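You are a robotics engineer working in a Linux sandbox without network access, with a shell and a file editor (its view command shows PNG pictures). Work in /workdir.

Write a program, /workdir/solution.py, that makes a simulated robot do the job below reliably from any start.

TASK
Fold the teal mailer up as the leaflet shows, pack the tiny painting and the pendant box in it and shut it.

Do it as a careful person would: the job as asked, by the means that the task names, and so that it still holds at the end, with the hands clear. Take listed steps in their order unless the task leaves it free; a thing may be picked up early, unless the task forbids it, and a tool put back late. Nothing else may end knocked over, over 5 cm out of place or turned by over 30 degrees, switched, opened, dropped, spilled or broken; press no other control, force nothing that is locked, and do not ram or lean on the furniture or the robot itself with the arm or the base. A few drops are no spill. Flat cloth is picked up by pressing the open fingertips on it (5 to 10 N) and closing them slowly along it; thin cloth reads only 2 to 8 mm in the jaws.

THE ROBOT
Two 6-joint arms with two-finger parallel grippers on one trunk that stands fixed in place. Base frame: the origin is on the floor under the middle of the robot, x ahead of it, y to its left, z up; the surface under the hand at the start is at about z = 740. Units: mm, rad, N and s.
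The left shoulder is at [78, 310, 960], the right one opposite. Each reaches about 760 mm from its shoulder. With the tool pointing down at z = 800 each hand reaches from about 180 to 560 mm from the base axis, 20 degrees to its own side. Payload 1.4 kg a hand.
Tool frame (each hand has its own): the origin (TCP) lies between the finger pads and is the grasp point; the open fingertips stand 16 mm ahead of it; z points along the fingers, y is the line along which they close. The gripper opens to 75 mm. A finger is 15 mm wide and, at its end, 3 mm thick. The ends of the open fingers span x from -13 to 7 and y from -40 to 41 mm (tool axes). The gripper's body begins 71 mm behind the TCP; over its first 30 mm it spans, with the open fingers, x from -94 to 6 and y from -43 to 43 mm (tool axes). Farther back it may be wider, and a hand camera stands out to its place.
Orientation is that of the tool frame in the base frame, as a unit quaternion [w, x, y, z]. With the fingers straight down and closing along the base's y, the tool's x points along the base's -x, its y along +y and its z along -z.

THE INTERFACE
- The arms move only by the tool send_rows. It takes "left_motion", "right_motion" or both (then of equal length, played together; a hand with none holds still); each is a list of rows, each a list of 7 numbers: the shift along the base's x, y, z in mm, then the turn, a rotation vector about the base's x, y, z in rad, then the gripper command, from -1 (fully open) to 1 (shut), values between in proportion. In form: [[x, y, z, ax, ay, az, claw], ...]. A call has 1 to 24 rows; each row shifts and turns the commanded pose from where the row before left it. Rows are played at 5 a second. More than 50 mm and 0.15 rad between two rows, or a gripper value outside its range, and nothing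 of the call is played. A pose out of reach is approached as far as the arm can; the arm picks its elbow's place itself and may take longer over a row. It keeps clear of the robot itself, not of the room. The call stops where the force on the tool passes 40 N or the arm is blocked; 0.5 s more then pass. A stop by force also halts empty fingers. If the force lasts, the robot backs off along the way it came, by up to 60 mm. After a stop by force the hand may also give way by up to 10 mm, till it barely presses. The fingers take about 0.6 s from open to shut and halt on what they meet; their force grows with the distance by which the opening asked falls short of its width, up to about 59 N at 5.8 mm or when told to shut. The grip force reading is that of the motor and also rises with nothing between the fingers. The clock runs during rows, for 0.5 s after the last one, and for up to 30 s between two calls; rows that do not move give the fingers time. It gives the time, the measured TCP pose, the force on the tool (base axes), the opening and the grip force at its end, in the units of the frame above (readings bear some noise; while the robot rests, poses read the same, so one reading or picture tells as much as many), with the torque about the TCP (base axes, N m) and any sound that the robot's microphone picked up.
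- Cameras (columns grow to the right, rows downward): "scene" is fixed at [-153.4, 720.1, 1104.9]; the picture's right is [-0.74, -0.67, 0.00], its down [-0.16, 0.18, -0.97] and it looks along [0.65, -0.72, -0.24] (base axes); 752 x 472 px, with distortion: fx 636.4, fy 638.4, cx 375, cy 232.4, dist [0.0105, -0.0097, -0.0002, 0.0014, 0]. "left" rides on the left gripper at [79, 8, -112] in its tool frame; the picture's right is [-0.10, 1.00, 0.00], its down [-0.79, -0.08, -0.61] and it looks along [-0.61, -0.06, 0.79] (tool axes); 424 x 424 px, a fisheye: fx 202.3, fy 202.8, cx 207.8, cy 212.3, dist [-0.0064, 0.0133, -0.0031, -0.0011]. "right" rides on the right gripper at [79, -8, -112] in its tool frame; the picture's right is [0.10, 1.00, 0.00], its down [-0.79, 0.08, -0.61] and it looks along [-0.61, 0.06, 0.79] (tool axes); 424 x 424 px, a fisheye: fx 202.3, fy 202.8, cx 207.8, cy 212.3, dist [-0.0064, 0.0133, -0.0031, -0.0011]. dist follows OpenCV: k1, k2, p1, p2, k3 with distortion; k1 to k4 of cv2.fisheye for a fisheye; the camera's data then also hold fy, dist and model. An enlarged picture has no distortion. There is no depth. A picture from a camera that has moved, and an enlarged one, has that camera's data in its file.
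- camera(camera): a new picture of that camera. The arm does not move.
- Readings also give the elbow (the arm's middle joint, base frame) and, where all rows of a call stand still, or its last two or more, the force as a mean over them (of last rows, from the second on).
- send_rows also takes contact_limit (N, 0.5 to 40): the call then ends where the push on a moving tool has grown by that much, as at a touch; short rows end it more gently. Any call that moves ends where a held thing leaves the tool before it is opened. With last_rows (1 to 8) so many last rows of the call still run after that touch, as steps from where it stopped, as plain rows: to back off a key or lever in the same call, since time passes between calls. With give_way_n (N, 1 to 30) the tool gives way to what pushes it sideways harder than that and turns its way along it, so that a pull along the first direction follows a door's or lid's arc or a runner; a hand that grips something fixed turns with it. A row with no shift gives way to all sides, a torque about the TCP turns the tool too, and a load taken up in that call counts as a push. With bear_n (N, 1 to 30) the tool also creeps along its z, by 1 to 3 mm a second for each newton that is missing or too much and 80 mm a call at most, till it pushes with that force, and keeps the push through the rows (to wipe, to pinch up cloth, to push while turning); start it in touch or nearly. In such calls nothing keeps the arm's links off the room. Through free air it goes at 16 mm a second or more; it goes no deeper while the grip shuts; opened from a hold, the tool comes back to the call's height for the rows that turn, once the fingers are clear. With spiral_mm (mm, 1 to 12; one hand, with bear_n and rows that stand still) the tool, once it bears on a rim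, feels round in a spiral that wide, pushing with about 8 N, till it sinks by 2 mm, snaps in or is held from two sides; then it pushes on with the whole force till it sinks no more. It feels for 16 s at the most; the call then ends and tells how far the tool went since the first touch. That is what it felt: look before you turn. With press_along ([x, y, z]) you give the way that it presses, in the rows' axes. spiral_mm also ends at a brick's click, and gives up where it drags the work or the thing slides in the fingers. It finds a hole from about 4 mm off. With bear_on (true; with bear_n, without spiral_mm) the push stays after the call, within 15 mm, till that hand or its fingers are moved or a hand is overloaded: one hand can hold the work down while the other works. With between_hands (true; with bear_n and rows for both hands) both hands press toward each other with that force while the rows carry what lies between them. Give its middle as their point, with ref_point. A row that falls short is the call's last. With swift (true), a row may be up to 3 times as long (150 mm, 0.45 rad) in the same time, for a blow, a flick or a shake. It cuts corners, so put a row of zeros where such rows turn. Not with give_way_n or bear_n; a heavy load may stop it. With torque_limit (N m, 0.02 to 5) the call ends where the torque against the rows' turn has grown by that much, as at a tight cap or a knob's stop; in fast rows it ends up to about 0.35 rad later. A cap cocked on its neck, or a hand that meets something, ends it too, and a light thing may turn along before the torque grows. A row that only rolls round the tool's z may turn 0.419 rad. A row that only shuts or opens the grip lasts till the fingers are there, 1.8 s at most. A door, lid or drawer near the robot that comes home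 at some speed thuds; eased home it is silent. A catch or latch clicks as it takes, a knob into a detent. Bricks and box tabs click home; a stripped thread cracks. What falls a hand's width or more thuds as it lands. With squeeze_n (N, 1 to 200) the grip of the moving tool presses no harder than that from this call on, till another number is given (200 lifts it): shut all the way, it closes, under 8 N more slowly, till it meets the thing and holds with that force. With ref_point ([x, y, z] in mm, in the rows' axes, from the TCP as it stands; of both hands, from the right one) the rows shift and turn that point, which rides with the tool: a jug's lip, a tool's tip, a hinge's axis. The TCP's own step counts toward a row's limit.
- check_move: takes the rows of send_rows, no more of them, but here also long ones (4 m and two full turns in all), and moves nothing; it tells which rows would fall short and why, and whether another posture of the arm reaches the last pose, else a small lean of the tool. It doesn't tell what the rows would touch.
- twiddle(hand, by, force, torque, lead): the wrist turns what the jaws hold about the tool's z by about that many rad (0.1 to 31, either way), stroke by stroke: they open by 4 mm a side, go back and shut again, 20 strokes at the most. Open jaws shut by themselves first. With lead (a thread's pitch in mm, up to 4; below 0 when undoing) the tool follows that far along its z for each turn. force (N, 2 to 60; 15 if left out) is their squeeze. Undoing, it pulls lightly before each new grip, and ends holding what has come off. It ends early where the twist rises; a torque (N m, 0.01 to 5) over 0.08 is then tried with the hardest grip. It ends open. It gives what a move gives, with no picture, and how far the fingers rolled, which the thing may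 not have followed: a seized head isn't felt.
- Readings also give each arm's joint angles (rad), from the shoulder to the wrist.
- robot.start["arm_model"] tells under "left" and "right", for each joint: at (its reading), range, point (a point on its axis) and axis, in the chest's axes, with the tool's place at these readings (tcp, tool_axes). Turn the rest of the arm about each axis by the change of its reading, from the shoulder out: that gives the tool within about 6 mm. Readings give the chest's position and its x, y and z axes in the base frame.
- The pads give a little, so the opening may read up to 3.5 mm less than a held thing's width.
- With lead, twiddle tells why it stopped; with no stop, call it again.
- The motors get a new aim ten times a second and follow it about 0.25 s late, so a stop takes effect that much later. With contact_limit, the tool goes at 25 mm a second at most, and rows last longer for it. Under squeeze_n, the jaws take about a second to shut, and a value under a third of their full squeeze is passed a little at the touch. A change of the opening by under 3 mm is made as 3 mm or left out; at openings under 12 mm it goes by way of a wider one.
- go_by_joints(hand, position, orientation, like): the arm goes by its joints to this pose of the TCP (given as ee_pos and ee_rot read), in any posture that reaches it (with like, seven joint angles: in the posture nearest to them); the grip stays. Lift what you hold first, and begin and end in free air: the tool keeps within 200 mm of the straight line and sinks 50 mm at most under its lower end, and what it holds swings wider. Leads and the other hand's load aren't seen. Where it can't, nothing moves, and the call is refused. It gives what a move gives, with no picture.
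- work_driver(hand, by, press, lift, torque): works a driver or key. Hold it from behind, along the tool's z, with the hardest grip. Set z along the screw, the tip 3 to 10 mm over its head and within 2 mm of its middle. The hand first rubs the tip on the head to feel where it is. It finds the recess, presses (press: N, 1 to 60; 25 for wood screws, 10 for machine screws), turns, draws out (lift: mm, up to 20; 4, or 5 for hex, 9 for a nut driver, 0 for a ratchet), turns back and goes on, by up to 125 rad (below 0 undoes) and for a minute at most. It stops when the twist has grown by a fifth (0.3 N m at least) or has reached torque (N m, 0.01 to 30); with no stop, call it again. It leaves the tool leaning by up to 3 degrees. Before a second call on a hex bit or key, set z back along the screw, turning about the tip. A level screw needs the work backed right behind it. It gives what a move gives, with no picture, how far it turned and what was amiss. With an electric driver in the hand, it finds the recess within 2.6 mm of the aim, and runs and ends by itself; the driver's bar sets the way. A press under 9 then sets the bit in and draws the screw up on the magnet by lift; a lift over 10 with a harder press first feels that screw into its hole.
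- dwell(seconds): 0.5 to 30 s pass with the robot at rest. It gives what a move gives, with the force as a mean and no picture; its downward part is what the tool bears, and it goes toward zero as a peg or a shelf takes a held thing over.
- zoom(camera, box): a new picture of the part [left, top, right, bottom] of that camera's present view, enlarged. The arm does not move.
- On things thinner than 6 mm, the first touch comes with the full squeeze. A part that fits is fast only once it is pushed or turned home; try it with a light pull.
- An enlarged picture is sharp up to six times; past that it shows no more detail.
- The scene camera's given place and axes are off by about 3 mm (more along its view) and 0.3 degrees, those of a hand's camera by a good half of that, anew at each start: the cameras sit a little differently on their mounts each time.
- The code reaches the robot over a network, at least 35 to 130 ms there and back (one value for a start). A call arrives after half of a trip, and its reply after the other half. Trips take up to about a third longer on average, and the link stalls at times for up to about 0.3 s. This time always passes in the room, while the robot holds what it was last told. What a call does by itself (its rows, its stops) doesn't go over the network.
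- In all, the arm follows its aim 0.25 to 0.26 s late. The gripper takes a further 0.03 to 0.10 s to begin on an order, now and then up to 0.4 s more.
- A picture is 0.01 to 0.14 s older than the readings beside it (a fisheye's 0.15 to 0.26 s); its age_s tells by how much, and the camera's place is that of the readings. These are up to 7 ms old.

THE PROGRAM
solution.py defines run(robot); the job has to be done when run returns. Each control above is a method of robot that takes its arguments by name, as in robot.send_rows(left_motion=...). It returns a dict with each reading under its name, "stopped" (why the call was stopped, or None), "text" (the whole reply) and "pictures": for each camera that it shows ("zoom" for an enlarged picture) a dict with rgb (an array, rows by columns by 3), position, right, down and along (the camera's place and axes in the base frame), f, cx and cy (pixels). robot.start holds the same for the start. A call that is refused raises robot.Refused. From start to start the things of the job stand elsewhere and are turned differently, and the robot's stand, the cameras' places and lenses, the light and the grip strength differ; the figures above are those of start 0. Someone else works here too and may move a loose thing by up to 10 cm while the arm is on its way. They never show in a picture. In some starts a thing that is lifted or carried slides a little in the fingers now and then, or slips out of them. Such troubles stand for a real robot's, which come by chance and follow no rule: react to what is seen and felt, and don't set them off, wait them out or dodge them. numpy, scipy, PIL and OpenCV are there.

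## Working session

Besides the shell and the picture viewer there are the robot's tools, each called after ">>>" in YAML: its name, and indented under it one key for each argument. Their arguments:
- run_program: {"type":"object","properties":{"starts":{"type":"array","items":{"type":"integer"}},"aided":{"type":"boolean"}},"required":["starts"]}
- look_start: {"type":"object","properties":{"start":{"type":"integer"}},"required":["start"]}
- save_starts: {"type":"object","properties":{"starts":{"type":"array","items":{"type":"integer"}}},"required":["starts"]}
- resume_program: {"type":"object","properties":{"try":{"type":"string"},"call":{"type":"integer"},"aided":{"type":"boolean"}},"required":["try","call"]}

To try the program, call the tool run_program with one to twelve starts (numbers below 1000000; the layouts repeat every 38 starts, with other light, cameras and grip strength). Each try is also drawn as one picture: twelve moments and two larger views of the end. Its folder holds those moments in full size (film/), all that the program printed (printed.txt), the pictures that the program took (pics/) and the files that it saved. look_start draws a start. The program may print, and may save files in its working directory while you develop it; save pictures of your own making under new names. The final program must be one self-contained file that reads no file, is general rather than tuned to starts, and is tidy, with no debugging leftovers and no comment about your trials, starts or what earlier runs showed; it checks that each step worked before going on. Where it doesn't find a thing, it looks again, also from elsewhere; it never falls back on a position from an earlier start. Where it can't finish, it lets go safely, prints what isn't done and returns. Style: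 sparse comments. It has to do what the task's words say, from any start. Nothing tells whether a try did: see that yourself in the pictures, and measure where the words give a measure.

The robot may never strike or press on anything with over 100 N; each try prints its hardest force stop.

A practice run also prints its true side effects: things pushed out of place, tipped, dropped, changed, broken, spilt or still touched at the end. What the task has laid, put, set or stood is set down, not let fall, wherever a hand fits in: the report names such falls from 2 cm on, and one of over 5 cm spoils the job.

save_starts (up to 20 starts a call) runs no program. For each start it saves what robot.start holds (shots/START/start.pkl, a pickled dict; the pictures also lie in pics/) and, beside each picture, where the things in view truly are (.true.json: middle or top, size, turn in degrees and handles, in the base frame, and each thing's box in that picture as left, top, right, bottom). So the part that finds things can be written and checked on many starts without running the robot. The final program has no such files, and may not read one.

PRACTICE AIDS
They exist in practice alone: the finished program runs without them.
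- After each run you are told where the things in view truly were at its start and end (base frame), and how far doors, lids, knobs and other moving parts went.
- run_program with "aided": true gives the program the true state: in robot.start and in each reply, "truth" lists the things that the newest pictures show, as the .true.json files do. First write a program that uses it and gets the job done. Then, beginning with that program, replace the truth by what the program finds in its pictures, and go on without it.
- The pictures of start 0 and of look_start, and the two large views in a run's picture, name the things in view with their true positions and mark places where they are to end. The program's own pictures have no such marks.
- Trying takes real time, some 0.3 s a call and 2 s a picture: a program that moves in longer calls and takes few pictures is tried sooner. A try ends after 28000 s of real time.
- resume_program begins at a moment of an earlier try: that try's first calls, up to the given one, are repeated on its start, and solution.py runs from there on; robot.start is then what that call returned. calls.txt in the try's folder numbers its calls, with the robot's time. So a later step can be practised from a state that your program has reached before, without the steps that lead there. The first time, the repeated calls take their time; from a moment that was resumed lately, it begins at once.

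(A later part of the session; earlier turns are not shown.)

```bash
cd /workdir && cat parts/75_walls.py parts/70_drag.py; cat dev/sol_dev.py; cat lg.sh sm.py /tmp/g.py
```

```text
# ---------------------------------------------------------------- back and front walls
# The lid lies to the main hand's side, and the hands' x points to the robot.
# Card springs back, so each crease is bent well past its angle and held there for a while.

def hold_down(hand, x, y, R, force, height):
    hand.fly(at(x, y, height, R))
    hand.go(at(x, y, 18, R), rows=5)
    hand.go(at(x, y, 5, R, force=-force * Z), rows=4)


def lift_lid_end(job):
    """Drag the tuck's end upward by friction, which leaves the lid standing off the table."""
    main, other = job.main, job.other
    R = tool(180, 90, 5)

    def edge(y, z, force=NONE):
        return by_finger(vec(0, y, z), R, FULL_WIDTH, Y, force)

    def lifted():
        return job.mailer.spot('tuck', 0, 270)[2] > TABLE + 14

    for push in 6, 7.5, 9, 9:
        main.fly(edge(280, 40))
        job.look()
        hold_down(other, 0, -20, tool(180, -85, 55), 1.7 * push, 60)
        if lifted():
            return
        main.hover(edge(280, 12), rows=3)
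        main.go(edge(279, 0, -0.7 * Z), edge(270.3, 0, vec(0, -2, -0.5)), rows=3)
        hold = other.goal()
        go({main: [edge(270.3, 0, vec(0, -0.7 * push, -0.5))],
            other: [shifted(hold, force=hold.force + 0.35 * push * Y)]}, rows=3)
        path = []
        for z in 0.3, 0.6, 1, 1.5, 2, 3, 4.5, 7, 10, 14, 19, 25, *range(32, 113, 8):
            y = np.interp(z, [0, 12, 32, 52, 72, 83, 93, 102, 112],
                          [270.3, 269.8, 267.3, 262.5, 255.8, 251.8, 245.8, 239, 230])
            path.append(edge(y, z, -push * min(1, 0.7 + z / 60) * vec(0, cos(0.18 * z), sin(0.18 * z))))
        main.follow(path)
        job.peek('flicked')  #D
        top = main.pose().p + FULL_WIDTH / 2 * Y
        go({main: [edge(top[1] + 8, top[2] + 8)], other: [hold]}, rows=3)
        main.hover(edge(292, top[2]), rows=3)
        job.look({'lid': 8, 'tuck': 1})
        if lifted():
            return
        other.go(shifted(other.goal(), 55 * Z))
    raise Trouble('the lid could not be lifted')


def fold_back(job):
    """Get under the lid, follow it down to the back wall and bend that over."""
    main = job.main
    low, flat = tool(180, 90, 55), tool(180, 90, 68)
    main.hover(at(0, 295, 25, low))
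    main.go(at(0, 290, 7, low), at(0, 255, 7, low), rows=3)
    main.go(at(0, 245, 35, low), at(0, 225, 80, flat), at(0, 195, 118, flat), at(0, 165, 105, flat),
            at(0, 128, 42, flat), Pose(on_wall(Y, 54, 74, 24, 4), flat), step=20)
    job.peek('in')  #D
    path = [Pose(on_wall(Y, 54, np.interp(a, [28, 60], [74, 52]), a, 4), tool(180, 90, np.interp(a, [30, 140], [68, 15])))
            for a in range(28, 147, 6)]
    main.go(*path, step=15)
    main.go(Pose(on_wall(Y, 54, 52, 146, 4), path[-1].R, force=vec(0, -3, -4)), rows=4)
    job.peek('pressed')  #D
    job.body.wait(15)
    main.hover(*path[:3:-3], at(0, 140, 35, low), at(0, 230, 50, low))
    job.other.hover(shifted(job.other.goal(), 55 * Z), at(-30, -150, 40, tool(180, -90, 55)))
    job.look({'back': 80, 'lid': 14})


def round_lid(hand):
    """Pass the standing lid on the robot's side."""
    hand.hover(at(190, 40, 240, tool(180, 0, 35)), at(170, 10, 130, tool(180, -5, 35)))


def fold_front(job):
    """Rock the blank back by its tuck, get under the front wall and bend that over."""
    main, other = job.main, job.other
    R, low = tool(180, 0, 35), tool(180, -90, 55)
    grip = Pose(main.spot('tuck', 0, 242), turn(X, job.mailer.lean + job.mailer['tuck']) @ R)
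    other.fly(at(-30, -150, 40, low))
    main.hover(at(40, 200, 240, tool(180, 40, 40), 60), drawn_back(grip, 70, 60))
    main.go(shifted(grip, width=60), rows=4)
    main.pinch(grip, 'the tuck', rows=3, squeeze_n=25)
    rock = [swung(grip, 54 * Y, X, -a) for a in range(0, 31, 3)]
    main.go(*rock, step=12)
    job.peek('rocked')  #D
    other.go(at(-30, -135, 6, low), rows=3)
    other.go(at(-30, -88, 3, low), rows=5)
    main.go(*rock[:2:-1], step=12)
    main.go(shifted(rock[3], width=60), rows=3)
    main.go(drawn_back(rock[3], 70, 60))
    round_lid(main)
    job.look({'front': 8})
    hold_down(main, 5, 12, tool(180, -5, 35), 16, 70)
    hold, path = main.goal(), []
    for a in range(8, 143, 4):
        push = np.interp(a, [8, 25, 125, 140], [1.5, 3, 2.5, 5]) * vec(0, sin(a), cos(a))
        path.append(Pose(on_wall(-Y, 54, 47, a, 4) - 25 * X, low, force=push))
    follow({other: path, main: [shifted(hold, force=hold.force - pose.force[1] / 2 * Y) for pose in path]})
    job.peek('pressed')  #D
    job.body.wait(15)
    follow({other: [shifted(pose) for pose in path[:10:-4]] + [at(-25, -110, 60, low)], main: [hold]})
    other.hover(at(0, -230, 120, tool(180, -90, 30)))
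    main.hover(shifted(hold, 95 * Z))
    job.look({'front': 80})


def front_grip(hand, x, angle, force=NONE):
    return Pose(hand.spot('front', x, -86, bent=angle), turn(X, 90 - angle) @ tool(180, 0, 40), force=force)


def work_place(job):
    return Mailer({'x': work_distance(job, 430, 200), 'yaw': job.mailer['yaw'] + wrap(-90 - job.mailer['yaw'])})


def astray(job, distance, angle):
    place = work_place(job)
    return norm(job.mailer.origin - place.origin) > distance or abs(job.mailer['yaw'] - place['yaw']) > angle


def hold_front(hand):
    """Take the front wall, bring the mailer before the robot, facing it, and hold it there."""
    job, start, end = hand.job, hand.job.mailer, work_place(hand.job)
    aside = np.interp(start['x'], [365, 410], [0, 45])  # keeps the hand's camera off the platform
    grip = front_grip(hand, aside, start['front'])
    if hand.goal().p[1] > 60:
        round_lid(hand)
    hand.hover(shifted(grip, 45 * Z, 40))
    hand.go(shifted(grip, width=40), rows=4)
    hand.pinch(grip, 'the front wall', rows=3, squeeze_n=45)
    if astray(job, 15, 4):
        path, count = [], max(norm(end.origin - start.origin) / 6, abs(end['yaw'] - start['yaw']) / 3.75)
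        for t in np.linspace(0, 1, int(count) + 3)[1:]:
            job.mailer = start.but({name: start[name] + t * (end[name] - start[name]) for name in ('x', 'y', 'yaw')})
            path.append(hand.to_room(shifted(grip, 3 * Z)))
        job.body.play({hand.arm: path})
    hand.go(front_grip(hand, aside, 88, -6 * Z), rows=3)
    job.look({'front': 88})
    require(not astray(job, 30, 10), 'the mailer did not come along')
    for each in job.main, job.other:
        each.flip = -each.arm.side


def leave_front(hand):
    grip = hand.pose()._replace(R=hand.goal().R, width=30)
    hand.go(grip, rows=3)
    hand.hover(shifted(grip, vec(45, 0, 70)), at(200, -60, 130, tool(180, 0, 40)))


def bring_home(hand):
    if astray(hand.job, 25, 7):
        hold_front(hand)
        leave_front(hand)
        hand.job.look()


# ---------------------------------------------------------------- laying the blank ready

# A nook is an inward corner of the blank's outline: where a fingertip sits in it, the way out of it,
# and by how many degrees a push may be off the opposite way before the finger slides out.
Nook = namedtuple('Nook', 'p out spread')
NOOKS = {'notch': (0, -107, -90, 70), 'front': (140, -60.5, -45, 45), 'back': (140, 60.5, 45, 45),
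         'wing': (97, 117.5, 20, 70), 'tuck': (77.5, 218, 37, 35)}


def make_nook(name, side):
    x, y, out, spread = NOOKS[name]
    return Nook(vec(side * x, y, 0), heading(out) * (side, 1, 1), spread)


NOOK_PAIRS = [(make_nook(a, -side), make_nook(b, side))
              for a, b in [('wing', 'wing'), ('front', 'back'), ('front', 'wing'), ('front', 'tuck'), ('notch', 'back'),
                           ('notch', 'wing'), ('notch', 'tuck')] for side in (1, -1)][1:]
BLANK_RIM = np.concatenate([points for points, _ in ROUGH_RIMS.values()])


def blank_at(middle, yaw):
    x, y, _ = middle - 65 * heading(yaw + 90)
    return Mailer({'x': x, 'y': y, 'yaw': yaw})


def blanks_between(a, b, count):
    return [blank_at(a.middle + t * (b.middle - a.middle), a['yaw'] + t * wrap(b['yaw'] - a['yaw']))
            for t in np.linspace(0, 1, count)]


def nook_pose(arm, blank, nook, toward, lean, gap, height, force=NONE):
    """Shut fingertips in a nook of the blank, facing the other hand's."""
    p = blank.origin + blank.axes @ (nook.p + gap * nook.out) + (height + 6 * sin(lean)) * Z
    horn = bearing(blank.axes @ toward) + 90 * arm.side
    return Pose(p, tool(horn, bearing(arm_base(arm.side) - p), lean), 0.0, force)


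def drag_hold(job, start, end):
    """For each arm a nook, the direction to the other's and the tool's lean with which to drag, or None."""
    blanks = blanks_between(start, end, 4)
    gaps = [job.table.to_leaflet(blank.origin + BLANK_RIM @ blank.axes.T).min() for blank in blanks]
    if min(gaps[1:]) < min(gaps[0], 12):
        return None

    def fits(arm, nook, toward, lean):
        poses = [nook_pose(arm, blank, nook, toward, lean, 10, 0) for blank in blanks]
        return (all(pose.p[0] > job.table.edge + 18 and has_room(job, arm, pose, 0.15) for pose in poses)
                and all(arm.reach(shifted(poses[i], 45 * Z)) > 0.05 for i in (0, -1)))

    def firmness(nook, toward):
        places = [blank.origin + blank.axes @ nook.p for blank in blanks]
        pushes = [toward + 0.8 * (q - p) @ blank.axes / (norm(q - p) + 3)
                  for blank, p, q in zip(blanks, places, places[1:])]
        return nook.spread - max(abs(wrap(bearing(push) - bearing(-nook.out))) for push in pushes)

    holds = []
    for a, b in NOOK_PAIRS:
        if (blanks[1].axes @ (a.p - b.p))[1] < 0:
            a, b = b, a
        spread = min((blank.axes @ (a.p - b.p))[1] for blank in blanks)
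        ways = (a, unit(b.p - a.p)), (b, unit(a.p - b.p))
        firm = min(firmness(*way) for way in ways)
        if spread > max(140, 0.5 * norm(a.p - b.p)) and firm > -10:
            hold = {}
            for arm, (nook, toward) in zip(job.body.arms, ways):
                hold[arm] = nook, toward, next((lean for lean in (0, 7, 14, 21) if fits(arm, nook, toward, lean)), None)
            leans = [lean for *_, lean in hold.values()]
            if None not in leans:
                holds.append((max(leans) / 2 - spread / 20 - firm, hold))
    return min(holds, key=lambda item: item[0])[1] if holds else None


def drag(job, end, hold):
    """Cage the blank between two fingertips that slide on the table."""
    body, press, squeeze = job.body, 3.5, 1.5
    count = int(max(norm(end.middle - job.mailer.middle) / 10, abs(wrap(end['yaw'] - job.mailer['yaw'])) / 3)) + 2
    blanks = blanks_between(job.mailer, end, count)

    def poses(blank, gap, height, down=0.0, inward=0.0):
        return {arm: [nook_pose(arm, blank, *way, gap, height, inward * blank.axes @ way[1] - down * Z)]
                for arm, way in hold.items()}

    for key, rows in ((14, 12), 3), ((13, 0, press), 3), ((0, 0, press, squeeze), 4):
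        body.move(poses(blanks[0], *key), rows=rows)
    paths = {arm: [poses(blank, 0, 0, press, squeeze)[arm][0] for blank in blanks] for arm in hold}
    body.play({arm: [b._replace(force=b.force + 0.8 * press * unit(b.p - a.p + 1e-6)) for a, b in zip(path, path[1:])]
               for arm, path in paths.items()})
    job.note('tips', *(np.rint(end.axes.T @ (arm.pose().p - arm.goal().p)) for arm in hold))  #D
    for key in (6, 0, 0.5), (10, 8), (14, 45):
        body.move(poses(end, *key), rows=2)
    job.mailer = end


def work_distance(job, best, reach_behind):
    """How far from the robot to fold: on the table, and clear of the leaflet."""
    leaflet = GRID[(job.table.room == 0) & (np.abs(GRID[..., 1]) < 150)][:, 0].min()
    return max(min(best, leaflet - reach_behind), job.table.edge + 85)


def next_drag(job, goal):
    """Where to drag the blank next, and how: if possible so that one more drag reaches the goal."""
    blank = job.mailer

    def distance(other):
        return norm(other.middle - goal.middle) / 4 + abs(other['yaw'] - goal['yaw'])

    middles = [goal.middle + dx * X for dx in (0, -30, 30, 60)] + [(goal.middle + blank.middle) / 2, blank.middle]
    ends = [blank_at(middle, yaw) for middle in middles for yaw in ramp(blank['yaw'], goal['yaw'], 12)]
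    second_best = None
    for end in sorted(ends, key=distance):
        hold = distance(end) < distance(blank) - 3 and drag_hold(job, blank, end)
        if hold:
            if distance(end) < 1 or drag_hold(job, end, goal):
                return end, hold
            second_best = second_best or (end, hold)
    if not second_best:
        raise Trouble('no way was found to drag the flat mailer')
    return second_best


def lay_blank(job):
    """Drag the blank till it lies before the robot with its lid to one side."""
    job.look()
    for _ in range(8):
        blank = job.mailer
        goal = blank_at(vec(work_distance(job, 400, 232), 0, TABLE), 180 * round(blank['yaw'] / 180))
        slack = 3 if blank['lid'] > 4 else 1
        if norm(blank.middle - goal.middle) < 15 * slack and abs(blank['yaw'] - goal['yaw']) < 5 * slack:
            flip = 1 if goal['yaw'] % 360 else -1
            job.main, job.other = (Hand(job, arm, flip) for arm in job.body.arms[::-flip])
            return
        end, hold = next_drag(job, goal)
        job.body.swing({arm: nook_pose(arm, blank, *way, 14, 45) for arm, way in hold.items()})
        job.look()
        if norm(job.mailer.middle - blank.middle) < 10 and abs(job.mailer['yaw'] - blank['yaw']) < 4:
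            job.note('drag to', np.rint([end['x'], end['y'], end['yaw']]), [(*way[0].p[:2].tolist(), way[2]) for way in hold.values()])  #D
            drag(job, end, hold)
            job.look()
    raise Trouble('the flat mailer could not be laid ready')
import sys; sys.path[:0]=['/workdir/dev','/workdir']
import src, drive
def run(robot): drive.drive(robot,src,troubles=3)
#!/bin/bash
# lg.sh RUN [from-stage] [to-stage]
for d in runs/$1*; do echo "#### $d"; grep -v "  item \|peek gripped" $d/log.txt | awk -v a="== ${2:-}" -v b="== ${3:-zzz}" 'index($0,b){exit} index($0,a){p=1} p' | sed 's/  */ /g; s/\[ /[/g' | cut -c1-${W:-150}; done
"""sm.py RUNPREFIX 'tag|tag' keys : for each run, one line with the running true values at the matching peeks/looks (tag may be stage:tag)"""
import sys,glob,re
tags=sys.argv[2]; keys=sys.argv[3].split(',')
for d in sorted(sum((glob.glob('runs/%s*'%p) for p in sys.argv[1].split(',')),[])):
    st={}; out=[]; stage=''
    for l in open(d+'/log.txt'):
        if ' == ' in l: stage=l.split()[2]; continue
        if l.startswith(('TROUBLE','CRASH','GAVE')):
            if re.search(tags,stage+':trouble'): out.append('!'+l[8:30].strip())
            continue
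        m=re.match(r'(\d+)\s+(peek|look) (.*)',l)
        if not m: continue
        body=m[3].split('|')[0]
        for k,v in re.findall(r'([a-z]+[+-]?)=(-?\d+)',body): st[k]=v
        t=re.search(r' t(\d+)',body); st['tilt']=t[1] if t else '?'
        dd=re.search(r'd?\[([^\]]*)\]',body); st['d']=dd[1].replace(', ',' ') if dd else '?'
        h=re.findall(r'[LR]\[[^\]]*\] e\[[^\]]*\] w\d+',re.sub(r'\[ +','[',re.sub(' +',' ',l))); st['main'],st['other']=(h+['',''])[:2]
        e=re.search(r'\| err (.*)',l); st['err']=e[1].strip() if e else ''
        tag='look' if m[2]=='look' else re.split(r' d\[| [LR]\[',body)[0]
        if re.search(tags,stage+':'+tag): out.append('%s(%s)'%(m[1],'/'.join(st.get(k,'0') for k in keys)))
    print(d[5:].replace('start',''),' '.join(out))
import sys,glob; sys.path[:0]=['/workdir/dev','/workdir']
import hook, numpy as np
from src import *
np.set_printoptions(precision=0,suppress=True,linewidth=200)
d,n=sys.argv[1],int(sys.argv[2]); rec=hook.read('runs/'+d); R={e[0]:e for e in rec}
for k in n-5,n-4,n,n+1:
    e=R[k]; r=e[3]
    if 'left_joint angles' not in r: continue
    B=[arm_balls(s,read_joints(r,a)) for s,a in((1,'left'),(-1,'right'))]
    (c,ra),(dd,s)=B; G=np.linalg.norm(c[:,None]-dd,axis=-1)-ra[:,None]-s; i,j=np.unravel_index(G.argmin(),G.shape)
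    print(k,e[1],'gap %.0f'%G.min(),i,j,c[i],dd[j],'plat',[round(platform_gap(*b)) for b in B])
print(B[0][0].T,B[1][0].T,sep='\n')
F=hook.files('runs/'+d,rec); print([F[k] for k in range(n-4,n) if k in F])
```

```bash
cd /workdir && for r in 077 082 083 087; do echo -n "$r: "; ls -d runs/${r}_* | sed 's/.*start//' | while read s; do echo -n "$s($((s%38))) "; done; echo; done; cat dev/drive.py; cat runs/087_start93/printed.txt; df -h /workdir | tail -1
```

```text
077: 56(18) 57(19) 58(20) 59(21) 60(22) 61(23) 62(24) 63(25) 64(26) 65(27) 
082: 100(24) 102(26) 67(29) 68(30) 69(31) 70(32) 71(33) 72(34) 73(35) 74(36) 75(37) 95(19) 
083: 105(29) 112(36) 138(24) 140(26) 76(0) 77(1) 78(2) 79(3) 80(4) 81(5) 82(6) 83(7) 
087: 84(8) 85(9) 86(10) 87(11) 88(12) 89(13) 90(14) 91(15) 92(16) 93(17) 94(18) 96(20) 
"""dev driver: stage loop with logs, saved states and an optional truth feed"""
import sys, os, glob, pickle, traceback, shutil, importlib.util, numpy as np
import hook
from hook import log
NAMES={'front wall':'front','back wall':'back','lid':'lid','tuck flap':'tuck'}
for w,s in(('right',1),('left',-1)):
    NAMES.update({w+' '+a:(b,s) for a,b in(('front ear','front ear'),('back ear','back ear'),('outer wall','outer'),('wall top','top'),('inner wall','inner'),('lid wing','wing'))})
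GOODS={'painting':'tiny painting','pendant box':'pendant box'}
def short(k): return k if isinstance(k,str) else {'front ear':'fe','back ear':'be','outer':'o','top':'t','inner':'i','wing':'w'}[k[0]]+'+-'[k[1]<0]
def true_values(R,off,since=0):
    m=R.truth['teal mailer']; v={'x':m['centre'][0]+off[0],'y':m['centre'][1]+off[1],'yaw':m['yaw']}
    v.update({NAMES[k[12:]]:t['now'] for k,t in R.truth.items() if 'now' in t and t['n']>=since}); return v,m
def key(r): return np.r_[r['time']/100,r['left_joint angles'],r['right_joint angles']]
def drive(robot,S,truth=False,stop=None,first=None,troubles=4):
    R=hook.Rec(robot); D=dict(off=np.zeros(3),shown={},looks=[]); shutil.copy(S.__file__,'src_used.py')
    def hands(job):
        o=[]
        for h in(job.main,job.other):
            if h:
                p,g=h.pose(),h.goal(); o.append('%s%s e%s w%.0f'%(h.arm.name[0].upper(),np.rint(p.p).astype(int),np.rint(p.p-g.p).astype(int),p.width))
        return ' '.join(o)
    def changed(v):
        o=[]
        for k,a in v.items():
            if k not in('x','y','yaw') and abs(a-D['shown'].get(k,0))>1.5: o.append('%s=%.0f'%(short(k),a)); D['shown'][k]=a
        return ' '.join(o)
    def note(job,kind,*a):
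        if kind=='look':
            shots,guess,creases=a; v,m=true_values(R,D['off'],R.n-len(shots)); e=job.mailer
            bad=' '.join('%s%+.0f'%(short(k),e[k]-t) for k,t in v.items() if k not in("x","y","yaw") and abs(e[k]-t)>({"front":4,"back":2,"lid":3,"tuck":4}.get(k,22)))
            log(R.n,'  look',[round(v[k]) for k in('x','y','yaw')],'t%d'%m['tilt'],changed(v),'| err %.1f %.1f %.1f'%(e['x']-v['x'],e['y']-v['y'],S.wrap(e['yaw']-v['yaw'])),bad)
            D['looks'].append(dict(n=R.n,stage=D['stage'],cams=[job.eyes.camera(s) for s in shots],guess=guess.values,creases=dict(creases),truth=v,tilt=m['tilt'],est=e.values,arms=[(x.side,x.link_angles()+x.error[:6],x.pose()[:3]) for x in job.body.arms]))
            pickle.dump(D['looks'],open('looks.pkl','wb'))
            if truth: v['yaw']=e['yaw']+S.wrap(v['yaw']-e['yaw']); job.mailer=guess.but(v)
        elif kind=='item':
            name,it=a; t=R.truth[GOODS[name]]
            log(R.n,'  item',name,t['centre'],t['yaw'],'t%d'%t['tilt'],'| err',it and np.r_[(it.p-t['centre']-D['off'])[:2],S.wrap(it.yaw-t['yaw'],180)])
        else: log(R.n,'  ',kind,*a)
    def peek(job,tag):
        m=job.mailer; job.eyes.scene_shot(m.origin+m.axes@S.vec(0,40,40),480)
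        if 'teal mailer' not in R.truth: return log(R.n,'  peek',tag,hands(job))
        v,t=true_values(R,D['off'],R.n); log(R.n,'  peek',tag,'d[%.0f %.0f %.0f] t%d'%(v['x']-m['x'],v['y']-m['y'],S.wrap(v['yaw']-m['yaw']),t['tilt']),changed(v),'|',hands(job))
    S.Job.note=note if 'truth' in robot.start else (lambda *a:None); S.Job.peek=peek
    tasks=list(S.TASKS); skip=set(); D['fresh']=True
    if robot.start['time']>0.5:
        K=key(robot.start); f=min(glob.glob('/workdir/runs/*/state_*.key.npy'),key=lambda f:(round(np.abs(np.load(f)-K).sum(),3),-os.path.getmtime(f)))
        job,D,R.n,nxt,R.truth=pickle.load(open(f.replace('.key.npy','.pkl'),'rb')); job.body.robot=job.eyes.robot=R; D['looks']=[]; D['fresh']=True; nxt=first or nxt; log('resumed',f,np.abs(np.load(f)-K).sum())
        while nxt not in [g.__name__ for g in tasks[0].steps]: tasks.pop(0)
        names=[g.__name__ for g in tasks[0].steps]; skip=set(names[:names.index(nxt)])
    else: job=S.Job(R)
    class Stop(BaseException): pass
    def wrapped(f):
        name=f.__name__
        def step(job):
            if name in skip: return skip.discard(name)
            if not D.pop('fresh',False):
                job.body.wait(0.5); job.body.robot=job.eyes.robot=None; views,job.views=job.views,None
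                pickle.dump((job,dict(D,looks=[]),R.n,name,R.truth),open('state_%d.pkl'%R.n,'wb')); np.save('state_%d.key.npy'%R.n,key(R.last)); job.body.robot=job.eyes.robot=R; job.views=views
            D['stage']=name; log(R.n,'==',name,'t=%.0f'%R.reading['time'])
            try: f(job)
            except S.Trouble as e:
                log('TROUBLE',e,' '.join('%s:%d'%(x.name,x.lineno) for x in traceback.extract_tb(e.__traceback__)[1:5])); job.mailer and job.peek('trouble')
                D['troubles']=D.get('troubles',0)+1
                if D['troubles']>=troubles: raise Stop()
                raise
            if name=='survey' and 'teal mailer' in R.truth:
                m=R.truth['teal mailer']; D['off']=np.r_[job.mailer.origin[:2]-m['centre'][:2],0]; log('   offset',D['off'],'edge',job.table.edge)
                for n,it in job.items.items(): job.note('item',n,it)
            if name==stop: raise Stop()
        return step
    D['troubles']=0
    try:
        for t in tasks:
            if not S.carry_out(job,t._replace(steps=[wrapped(f) for f in t.steps])): log('GAVE UP',t.name); break
        else: log('END',R.n,'t=%.0f'%R.reading['time'])
    except Stop: log('STOPPED',R.n)
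    except Exception: log('CRASH',traceback.format_exc()[-900:])
Trouble with the first side wall: the robot is in its own way.
Trouble with the first side wall: a side wall did not come up.
Trouble with the first side wall: the front wall fell back.
Trouble with the first side wall: it did not come out right.
Trouble with the second side wall: it did not come out right.
Trouble with the second side wall: it did not come out right.
Trouble with the second side wall: it did not come out right.
Trouble with the second side wall: it did not come out right.
Not done: the second side wall, packing, the wings and the tuck, shutting the lid.
/dev/vda        252G   18G   64G  22% /
```

```bash
cd /workdir && cp dev/sol_dev.py solution.py
```

```text
(no output)
```

>>> run_program:
  starts: [93,84,87,89,97,98,99,101,103,104,106,107]
  aided: true

```text
start 93: the program ran to its end; ended at 716 s after 522 calls; force stops 0; side effects: post box right front ear is still touched; post box right back ear is still touched; picture: runs/088_start93/film.png
truly, at the start (base frame, mm): teal mailer middle [474.0, 10.0, 741.0], turned 104.0 degrees; tiny painting middle [431.0, 354.0, 748.0], turned -124.0 degrees; teal mailer inside top [470.0, 9.0, 743.0], turned 104.0 degrees; pendant box middle [442.0, -279.0, 749.0], turned -39.0 degrees; teal mailer left lid wing middle [336.0, -125.0, 741.0], turned to 0.0 degrees (shut 90.0, open 0.0); teal mailer lid middle [313.0, -29.0, 741.0], turned to -0.0 degrees (shut 90.0, open 0.0); teal mailer right back ear middle [369.0, 96.0, 741.0], turned to 0.0 degrees (shut 90.0, open 0.0); teal mailer right inner wall middle [431.0, 188.0, 741.0], turned to 0.0 degrees (shut 90.0, open 0.0); teal mailer right wall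 top middle [439.0, 157.0, 741.0], turned to 0.0 degrees (shut 90.0, open 0.0); teal mailer tuck flap middle [238.0, -48.0, 741.0], turned to -0.0 degrees (shut 90.0, open 0.0); teal mailer right outer wall middle [446.0, 125.0, 741.0], turned to -0.0 degrees (shut 90.0, open 0.0); teal mailer left back ear middle [420.0, -115.0, 741.0], turned to 0.0 degrees (shut 90.0, open 0.0); teal mailer back wall middle [393.0, -10.0, 741.0], turned to -0.0 degrees (shut 90.0, open 0.0); teal mailer right lid wing middle [290.0, 67.0, 741.0], turned to 0.0 degrees (shut 90.0, open 0.0); teal mailer right front ear middle [528.0, 135.0, 741.0], turned to -0.0 degrees (shut 90.0, open 0.0); teal mailer left outer wall middle [502.0, -105.0, 741.0], turned to -0.0 degrees (shut 90.0, open 0.0)
truly, at the end (base frame, mm): teal mailer middle [447.0, 3.0, 742.0], turned -101.0 degrees; tiny painting middle [520.0, 397.0, 748.0], turned 180.0 degrees; pendant box middle [516.0, -399.0, 749.0], turned 0.0 degrees; teal mailer right back ear middle [461.0, -87.0, 771.0], turned to 88.0 degrees (shut 90.0, open 0.0); teal mailer right front ear middle [392.0, -74.0, 775.0], turned to 87.4 degrees (shut 90.0, open 0.0); teal mailer right outer wall middle [423.0, -113.0, 742.0], turned to 0.8 degrees (shut 90.0, open 0.0); teal mailer right wall top middle [417.0, -145.0, 743.0], turned to 0.7 degrees (shut 90.0, open 0.0); teal mailer right inner wall middle [410.0, -177.0, 744.0], turned to 0.5 degrees (shut 90.0, open 0.0); teal mailer back wall middle [501.0, -8.0, 771.0], turned to 88.1 degrees (shut 90.0, open 0.0); teal mailer front wall middle [387.0, 15.0, 770.0], turned to 75.2 degrees (shut 90.0, open 0.0); teal mailer right lid wing middle [488.0, -106.0, 853.0], turned to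 -0.0 degrees (shut 90.0, open 0.0); teal mailer lid middle [507.0, -9.0, 853.0], turned to -3.6 degrees (shut 90.0, open 0.0); teal mailer left inner wall middle [468.0, 108.0, 818.0], turned to 19.6 degrees (shut 90.0, open 0.0); teal mailer left wall top middle [472.0, 125.0, 791.0], turned to 55.5 degrees (shut 90.0, open 0.0); teal mailer left front ear middle [427.0, 97.0, 775.0], turned to 82.2 degrees (shut 90.0, open 0.0); teal mailer left outer wall middle [468.0, 108.0, 765.0], turned to 50.6 degrees (shut 90.0, open 0.0)
truly, parts that move: teal mailer left lid wing turns from 90 (shut) to 0 (open) degrees: 0 at the start, -0.1 to 0.1 on the way, 0.1 at the end; teal mailer lid turns from 90 (shut) to 0 (open) degrees: -0 at the start, -20.5 to 28.8 on the way, -3.6 at the end; teal mailer right back ear turns from 90 (shut) to 0 (open) degrees: 0 at the start, -8.8 to 130.9 on the way, 88 at the end; teal mailer right inner wall turns from 90 (shut) to 0 (open) degrees: 0 at the start, 0 to 0.5 on the way, 0.5 at the end; teal mailer right wall top turns from 90 (shut) to 0 (open) degrees: 0 at the start, 0 to 0.8 on the way, 0.7 at the end; teal mailer tuck flap turns from 90 (shut) to 0 (open) degrees: -0 at the start, -1.2 to 6.3 on the way, -0.5 at the end; teal mailer right outer wall turns from 90 (shut) to 0 (open) degrees: -0 at the start, -0 to 1.1 on the way, 0.8 at the end; teal mailer left back ear turns from 90 (shut) to 0 (open) degrees: 0 at the start, -8.8 to 138.5 on the way, 86.4 at the end
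Trouble with the first side wall: the robot is in its own way.
Trouble with the first side wall: a side wall did not come up.

start 84: the program ran to its end; ended at 914 s after 648 calls; force stops 0; side effects: none; picture: runs/088_start84/film.png
truly, at the start (base frame, mm): teal mailer middle [407.0, -99.0, 741.0], turned 28.0 degrees; tiny painting middle [565.0, 105.0, 748.0], turned 172.0 degrees; teal mailer inside top [405.0, -95.0, 743.0], turned 28.0 degrees; pendant box middle [519.0, -380.0, 749.0], turned 65.0 degrees; teal mailer left front ear middle [350.0, -222.0, 741.0], turned to -0.0 degrees (shut 90.0, open 0.0); teal mailer left inner wall middle [245.0, -185.0, 741.0], turned to -0.0 degrees (shut 90.0, open 0.0); teal mailer left wall top middle [274.0, -170.0, 741.0], turned to -0.0 degrees (shut 90.0, open 0.0); teal mailer left outer wall middle [303.0, -154.0, 741.0], turned to -0.0 degrees (shut 90.0, open 0.0); teal mailer front wall middle [446.0, -172.0, 741.0], turned to 0.0 degrees (shut 90.0, open 0.0); teal mailer left back ear middle [272.0, -78.0, 741.0], turned to 0.0 degrees (shut 90.0, open 0.0); teal mailer tuck flap middle [292.0, 116.0, 741.0], turned to -0.0 degrees (shut 90.0, open 0.0); teal mailer back wall middle [367.0, -25.0, 741.0], turned to -0.0 degrees (shut 90.0, open 0.0); teal mailer left lid wing middle [241.0, 1.0, 741.0], turned to 0.0 degrees (shut 90.0, open 0.0); teal mailer right lid wing middle [415.0, 94.0, 741.0], turned to 0.0 degrees (shut 90.0, open 0.0); teal mailer right front ear middle [541.0, -120.0, 741.0], turned to -0.0 degrees (shut 90.0, open 0.0); teal mailer right outer wall middle [511.0, -43.0, 741.0], turned to -0.0 degrees (shut 90.0, open 0.0)
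truly, at the end (base frame, mm): teal mailer middle [430.0, -8.0, 741.0], turned -92.0 degrees; teal mailer right wall top middle [426.0, -93.0, 800.0], turned to 90.5 degrees (shut 90.0, open 0.0); teal mailer left wall top middle [433.0, 77.0, 801.0], turned to 90.3 degrees (shut 90.0, open 0.0); teal mailer right outer wall middle [426.0, -96.0, 771.0], turned to 89.5 degrees (shut 90.0, open 0.0); teal mailer right lid wing middle [428.0, -85.0, 777.0], turned to 88.9 degrees (shut 90.0, open 0.0); teal mailer right inner wall middle [426.0, -89.0, 771.0], turned to 88.8 degrees (shut 90.0, open 0.0); teal mailer left outer wall middle [433.0, 81.0, 771.0], turned to 89.5 degrees (shut 90.0, open 0.0); teal mailer left inner wall middle [433.0, 73.0, 771.0], turned to 89.0 degrees (shut 90.0, open 0.0); teal mailer left lid wing middle [434.0, 69.0, 777.0], turned to 88.9 degrees (shut 90.0, open 0.0); teal mailer lid middle [430.0, -8.0, 798.0], turned to 91.5 degrees (shut 90.0, open 0.0); teal mailer front wall middle [375.0, -6.0, 771.0], turned to 89.4 degrees (shut 90.0, open 0.0); teal mailer tuck flap middle [378.0, -6.0, 770.0], turned to 88.1 degrees (shut 90.0, open 0.0); teal mailer back wall middle [483.0, -10.0, 771.0], turned to 91.1 degrees (shut 90.0, open 0.0)
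truly, parts that move: teal mailer left front ear turns from 90 (shut) to 0 (open) degrees: -0 at the start, -4.1 to 144 on the way, 89.5 at the end; teal mailer left inner wall turns from 90 (shut) to 0 (open) degrees: -0 at the start, -0 to 108.8 on the way, 89 at the end; teal mailer left wall top turns from 90 (shut) to 0 (open) degrees: -0 at the start, -0 to 99.4 on the way, 90.3 at the end; teal mailer left outer wall turns from 90 (shut) to 0 (open) degrees: -0 at the start, -0 to 90.4 on the way, 89.5 at the end; teal mailer front wall turns from 90 (shut) to 0 (open) degrees: 0 at the start, 0 to 136.8 on the way, 89.4 at the end; teal mailer left back ear turns from 90 (shut) to 0 (open) degrees: 0 at the start, -8.5 to 135.7 on the way, 89.5 at the end; teal mailer tuck flap turns from 90 (shut) to 0 (open) degrees: -0 at the start, -2 to 125.4 on the way, 88.1 at the end; teal mailer back wall turns from 90 (shut) to 0 (open) degrees: -0 at the start, -0 to 138.9 on the way, 91.1 at the end

start 87: the program ran to its end; ended at 937 s after 667 calls; force stops 0; side effects: none; picture: runs/088_start87/film.png
truly, at the start (base frame, mm): teal mailer middle [440.0, -125.0, 741.0], turned -41.0 degrees; tiny painting middle [500.0, 202.0, 748.0], turned -118.0 degrees; teal mailer inside top [443.0, -122.0, 743.0], turned -41.0 degrees; pendant box middle [374.0, -328.0, 749.0], turned -73.0 degrees; teal mailer front wall middle [386.0, -188.0, 741.0], turned to 0.0 degrees (shut 90.0, open 0.0); teal mailer right front ear middle [469.0, -258.0, 741.0], turned to -0.0 degrees (shut 90.0, open 0.0); teal mailer left front ear middle [304.0, -116.0, 741.0], turned to -0.0 degrees (shut 90.0, open 0.0); teal mailer right outer wall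 middle [530.0, -202.0, 741.0], turned to -0.0 degrees (shut 90.0, open 0.0); teal mailer right wall top middle [555.0, -223.0, 741.0], turned to 0.0 degrees (shut 90.0, open 0.0); teal mailer right inner wall middle [579.0, -244.0, 741.0], turned to 0.0 degrees (shut 90.0, open 0.0); teal mailer left outer wall middle [351.0, -48.0, 741.0], turned to -0.0 degrees (shut 90.0, open 0.0); teal mailer left wall top middle [326.0, -26.0, 741.0], turned to 0.0 degrees (shut 90.0, open 0.0); teal mailer back wall middle [495.0, -61.0, 741.0], turned to -0.0 degrees (shut 90.0, open 0.0); teal mailer right back ear middle [576.0, -133.0, 741.0], turned to 0.0 degrees (shut 90.0, open 0.0); teal mailer left inner wall middle [302.0, -5.0, 741.0], turned to 0.0 degrees (shut 90.0, open 0.0); teal mailer left back ear middle [412.0, 8.0, 741.0], turned to 0.0 degrees (shut 90.0, open 0.0)
truly, at the end (base frame, mm): teal mailer middle [433.0, 8.0, 741.0], turned -95.0 degrees; teal mailer left wall top middle [440.0, 93.0, 801.0], turned to 88.4 degrees (shut 90.0, open 0.0); teal mailer left outer wall middle [440.0, 97.0, 771.0], turned to 89.5 degrees (shut 90.0, open 0.0); teal mailer right wall top middle [425.0, -76.0, 801.0], turned to 89.9 degrees (shut 90.0, open 0.0); teal mailer left inner wall middle [440.0, 90.0, 772.0], turned to 90.9 degrees (shut 90.0, open 0.0); teal mailer left lid wing middle [440.0, 85.0, 777.0], turned to 88.9 degrees (shut 90.0, open 0.0); teal mailer right outer wall middle [425.0, -80.0, 771.0], turned to 89.5 degrees (shut 90.0, open 0.0); teal mailer right inner wall middle [426.0, -73.0, 772.0], turned to 89.6 degrees (shut 90.0, open 0.0); teal mailer right lid wing middle [427.0, -69.0, 777.0], turned to 88.7 degrees (shut 90.0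, open 0.0); teal mailer lid middle [433.0, 8.0, 798.0], turned to 91.5 degrees (shut 90.0, open 0.0); teal mailer front wall middle [379.0, 13.0, 771.0], turned to 89.3 degrees (shut 90.0, open 0.0); teal mailer tuck flap middle [382.0, 13.0, 770.0], turned to 88.1 degrees (shut 90.0, open 0.0); teal mailer back wall middle [486.0, 4.0, 771.0], turned to 91.0 degrees (shut 90.0, open 0.0)
truly, parts that move: teal mailer front wall turns from 90 (shut) to 0 (open) degrees: 0 at the start, 0 to 137.7 on the way, 89.3 at the end; teal mailer right front ear turns from 90 (shut) to 0 (open) degrees: -0 at the start, -6 to 143.7 on the way, 89.5 at the end; teal mailer left front ear turns from 90 (shut) to 0 (open) degrees: -0 at the start, -6 to 142.3 on the way, 89.5 at the end; teal mailer right outer wall turns from 90 (shut) to 0 (open) degrees: -0 at the start, -0 to 90.4 on the way, 89.5 at the end; teal mailer right wall top turns from 90 (shut) to 0 (open) degrees: 0 at the start, 0 to 99.4 on the way, 89.9 at the end; teal mailer right inner wall turns from 90 (shut) to 0 (open) degrees: 0 at the start, 0 to 104.9 on the way, 89.6 at the end; teal mailer left outer wall turns from 90 (shut) to 0 (open) degrees: -0 at the start, -0 to 90.4 on the way, 89.5 at the end; teal mailer left wall top turns from 90 (shut) to 0 (open) degrees: 0 at the start, 0 to 98.8 on the way, 88.4 at the end

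start 89: the program ran to its end; ended at 938 s after 640 calls; force stops 0; side effects: none; picture: runs/088_start89/film.png
truly, at the start (base frame, mm): teal mailer middle [362.0, -147.0, 741.0], turned 35.0 degrees; tiny painting middle [460.0, 272.0, 748.0], turned -127.0 degrees; teal mailer inside top [360.0, -144.0, 743.0], turned 35.0 degrees; pendant box middle [520.0, -365.0, 749.0], turned 177.0 degrees; teal mailer left front ear middle [320.0, -277.0, 741.0], turned to -0.0 degrees (shut 90.0, open 0.0); teal mailer left outer wall middle [265.0, -215.0, 741.0], turned to -0.0 degrees (shut 90.0, open 0.0); teal mailer left wall top middle [239.0, -234.0, 741.0], turned to -0.0 degrees (shut 90.0, open 0.0); teal mailer left inner wall middle [212.0, -252.0, 741.0], turned to 0.0 degrees (shut 90.0, open 0.0); teal mailer front wall middle [410.0, -215.0, 741.0], turned to 0.0 degrees (shut 90.0, open 0.0); teal mailer left back ear middle [226.0, -142.0, 741.0], turned to 0.0 degrees (shut 90.0, open 0.0); teal mailer back wall middle [314.0, -78.0, 741.0], turned to -0.0 degrees (shut 90.0, open 0.0); teal mailer right front ear middle [498.0, -151.0, 741.0], turned to -0.0 degrees (shut 90.0, open 0.0); teal mailer left lid wing middle [186.0, -68.0, 741.0], turned to 0.0 degrees (shut 90.0, open 0.0); teal mailer right outer wall middle [458.0, -79.0, 741.0], turned to -0.0 degrees (shut 90.0, open 0.0); teal mailer lid middle [267.0, -12.0, 741.0], turned to -0.0 degrees (shut 90.0, open 0.0); teal mailer right back ear middle [403.0, -17.0, 741.0], turned to 0.0 degrees (shut 90.0, open 0.0)
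truly, at the end (base frame, mm): teal mailer middle [421.0, 10.0, 741.0], turned -91.0 degrees; teal mailer left wall top middle [422.0, 95.0, 801.0], turned to 90.0 degrees (shut 90.0, open 0.0); teal mailer right wall top middle [421.0, -75.0, 801.0], turned to 90.1 degrees (shut 90.0, open 0.0); teal mailer left outer wall middle [422.0, 99.0, 771.0], turned to 89.5 degrees (shut 90.0, open 0.0); teal mailer left inner wall middle [422.0, 92.0, 772.0], turned to 89.3 degrees (shut 90.0, open 0.0); teal mailer left lid wing middle [423.0, 88.0, 777.0], turned to 88.9 degrees (shut 90.0, open 0.0); teal mailer right outer wall middle [420.0, -78.0, 771.0], turned to 89.5 degrees (shut 90.0, open 0.0); teal mailer right inner wall middle [421.0, -71.0, 772.0], turned to 89.5 degrees (shut 90.0, open 0.0); teal mailer right lid wing middle [422.0, -67.0, 777.0], turned to 88.6 degrees (shut 90.0, open 0.0); teal mailer lid middle [422.0, 10.0, 798.0], turned to 91.5 degrees (shut 90.0, open 0.0); teal mailer front wall middle [367.0, 11.0, 771.0], turned to 89.4 degrees (shut 90.0, open 0.0); teal mailer tuck flap middle [370.0, 11.0, 770.0], turned to 88.1 degrees (shut 90.0, open 0.0); teal mailer back wall middle [475.0, 10.0, 771.0], turned to 91.0 degrees (shut 90.0, open 0.0)
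truly, parts that move: teal mailer left front ear turns from 90 (shut) to 0 (open) degrees: -0 at the start, -4 to 138.1 on the way, 89.5 at the end; teal mailer left outer wall turns from 90 (shut) to 0 (open) degrees: -0 at the start, -0 to 90.4 on the way, 89.5 at the end; teal mailer left wall top turns from 90 (shut) to 0 (open) degrees: -0 at the start, -0 to 99.4 on the way, 90 at the end; teal mailer left inner wall turns from 90 (shut) to 0 (open) degrees: 0 at the start, 0 to 106.9 on the way, 89.3 at the end; teal mailer front wall turns from 90 (shut) to 0 (open) degrees: 0 at the start, 0 to 136.7 on the way, 89.4 at the end; teal mailer left back ear turns from 90 (shut) to 0 (open) degrees: 0 at the start, -7.8 to 132.4 on the way, 89.5 at the end; teal mailer back wall turns from 90 (shut) to 0 (open) degrees: -0 at the start, -0 to 138.6 on the way, 91 at the end; teal mailer right front ear turns from 90 (shut) to 0 (open) degrees: -0 at the start, -4 to 140.8 on the way, 89.5 at the end

start 97: the program ran to its end; ended at 931 s after 656 calls; force stops 0; side effects: none; picture: runs/088_start97/film.png
truly, at the start (base frame, mm): teal mailer middle [432.0, 41.0, 741.0], turned 24.0 degrees; tiny painting middle [463.0, 360.0, 748.0], turned -15.0 degrees; teal mailer inside top [431.0, 44.0, 743.0], turned 24.0 degrees; pendant box middle [443.0, -209.0, 749.0], turned -52.0 degrees; teal mailer left inner wall middle [264.0, -33.0, 741.0], turned to -0.0 degrees (shut 90.0, open 0.0); teal mailer lid middle [366.0, 192.0, 741.0], turned to -0.0 degrees (shut 90.0, open 0.0); teal mailer left wall top middle [294.0, -20.0, 741.0], turned to -0.0 degrees (shut 90.0, open 0.0); teal mailer left outer wall middle [324.0,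 -7.0, 741.0], turned to -0.0 degrees (shut 90.0, open 0.0); teal mailer tuck flap middle [335.0, 264.0, 741.0], turned to -0.0 degrees (shut 90.0, open 0.0); teal mailer left lid wing middle [276.0, 153.0, 741.0], turned to 0.0 degrees (shut 90.0, open 0.0); teal mailer back wall middle [399.0, 117.0, 741.0], turned to -0.0 degrees (shut 90.0, open 0.0); teal mailer left front ear middle [365.0, -78.0, 741.0], turned to -0.0 degrees (shut 90.0, open 0.0); teal mailer right lid wing middle [456.0, 232.0, 741.0], turned to 0.0 degrees (shut 90.0, open 0.0); teal mailer left back ear middle [300.0, 72.0, 741.0], turned to 0.0 degrees (shut 90.0, open 0.0); teal mailer right back ear middle [499.0, 159.0, 741.0], turned to 0.0 degrees (shut 90.0, open 0.0); teal mailer front wall middle [465.0, -36.0, 741.0], turned to 0.0 degrees (shut 90.0, open 0.0)
truly, at the end (base frame, mm): teal mailer middle [429.0, 3.0, 741.0], turned -92.0 degrees; teal mailer left wall top middle [431.0, 89.0, 801.0], turned to 88.5 degrees (shut 90.0, open 0.0); teal mailer right wall top middle [426.0, -82.0, 801.0], turned to 90.2 degrees (shut 90.0, open 0.0); teal mailer left outer wall middle [432.0, 92.0, 771.0], turned to 89.5 degrees (shut 90.0, open 0.0); teal mailer right outer wall middle [426.0, -85.0, 771.0], turned to 89.5 degrees (shut 90.0, open 0.0); teal mailer left inner wall middle [431.0, 85.0, 772.0], turned to 90.8 degrees (shut 90.0, open 0.0); teal mailer left lid wing middle [432.0, 81.0, 777.0], turned to 88.9 degrees (shut 90.0, open 0.0); teal mailer right inner wall middle [426.0, -78.0, 772.0], turned to 89.4 degrees (shut 90.0, open 0.0); teal mailer right lid wing middle [427.0, -74.0, 777.0], turned to 88.6 degrees (shut 90.0, open 0.0); teal mailer lid middle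 [429.0, 3.0, 798.0], turned to 91.5 degrees (shut 90.0, open 0.0); teal mailer front wall middle [374.0, 5.0, 771.0], turned to 89.3 degrees (shut 90.0, open 0.0); teal mailer tuck flap middle [378.0, 5.0, 770.0], turned to 88.1 degrees (shut 90.0, open 0.0); teal mailer back wall middle [482.0, 2.0, 771.0], turned to 91.0 degrees (shut 90.0, open 0.0)
truly, parts that move: teal mailer left inner wall turns from 90 (shut) to 0 (open) degrees: -0 at the start, -0 to 108.9 on the way, 90.8 at the end; teal mailer lid turns from 90 (shut) to 0 (open) degrees: -0 at the start, -18.4 to 91.5 on the way, 91.5 at the end; teal mailer left wall top turns from 90 (shut) to 0 (open) degrees: -0 at the start, -0 to 99.4 on the way, 88.5 at the end; teal mailer left outer wall turns from 90 (shut) to 0 (open) degrees: -0 at the start, -0.1 to 90.4 on the way, 89.5 at the end; teal mailer tuck flap turns from 90 (shut) to 0 (open) degrees: -0 at the start, -1.4 to 122.6 on the way, 88.1 at the end; teal mailer left lid wing turns from 90 (shut) to 0 (open) degrees: 0 at the start, 0 to 101.7 on the way, 88.9 at the end; teal mailer back wall turns from 90 (shut) to 0 (open) degrees: -0 at the start, -0 to 138.8 on the way, 91 at the end; teal mailer left front ear turns from 90 (shut) to 0 (open) degrees: -0 at the start, -3.7 to 141.6 on the way, 89.5 at the end

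start 98: the program ran to its end; ended at 923 s after 641 calls; force stops 0; side effects: none; picture: runs/088_start98/film.png
truly, at the start (base frame, mm): teal mailer middle [448.0, -176.0, 741.0], turned -104.0 degrees; tiny painting middle [596.0, 81.0, 748.0], turned 45.0 degrees; teal mailer inside top [452.0, -177.0, 743.0], turned -104.0 degrees; pendant box middle [490.0, -508.0, 749.0], turned 41.0 degrees; teal mailer right inner wall middle [405.0, -354.0, 741.0], turned to 0.0 degrees (shut 90.0, open 0.0); teal mailer right wall top middle [413.0, -323.0, 741.0], turned to 0.0 degrees (shut 90.0, open 0.0); teal mailer right front ear middle [343.0, -262.0, 741.0], turned to -0.0 degrees (shut 90.0, open 0.0); teal mailer right outer wall middle [420.0, -291.0, 741.0], turned to -0.0 degrees (shut 90.0, open 0.0)
truly, at the end (base frame, mm): teal mailer middle [445.0, 10.0, 741.0], turned -91.0 degrees; teal mailer left wall top middle [447.0, 95.0, 801.0], turned to 90.0 degrees (shut 90.0, open 0.0); teal mailer left outer wall middle [447.0, 99.0, 771.0], turned to 89.6 degrees (shut 90.0, open 0.0); teal mailer right wall top middle [443.0, -75.0, 801.0], turned to 88.1 degrees (shut 90.0, open 0.0); teal mailer left inner wall middle [447.0, 92.0, 772.0], turned to 90.0 degrees (shut 90.0, open 0.0); teal mailer right outer wall middle [443.0, -78.0, 771.0], turned to 89.5 degrees (shut 90.0, open 0.0); teal mailer right inner wall middle [443.0, -71.0, 772.0], turned to 91.2 degrees (shut 90.0, open 0.0); teal mailer right lid wing middle [444.0, -67.0, 777.0], turned to 88.9 degrees (shut 90.0, open 0.0); teal mailer lid middle [446.0, 10.0, 798.0], turned to 91.5 degrees (shut 90.0, open 0.0); teal mailer front wall middle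 [391.0, 12.0, 771.0], turned to 89.3 degrees (shut 90.0, open 0.0); teal mailer tuck flap middle [394.0, 12.0, 770.0], turned to 88.1 degrees (shut 90.0, open 0.0); teal mailer back wall middle [499.0, 9.0, 771.0], turned to 91.1 degrees (shut 90.0, open 0.0)
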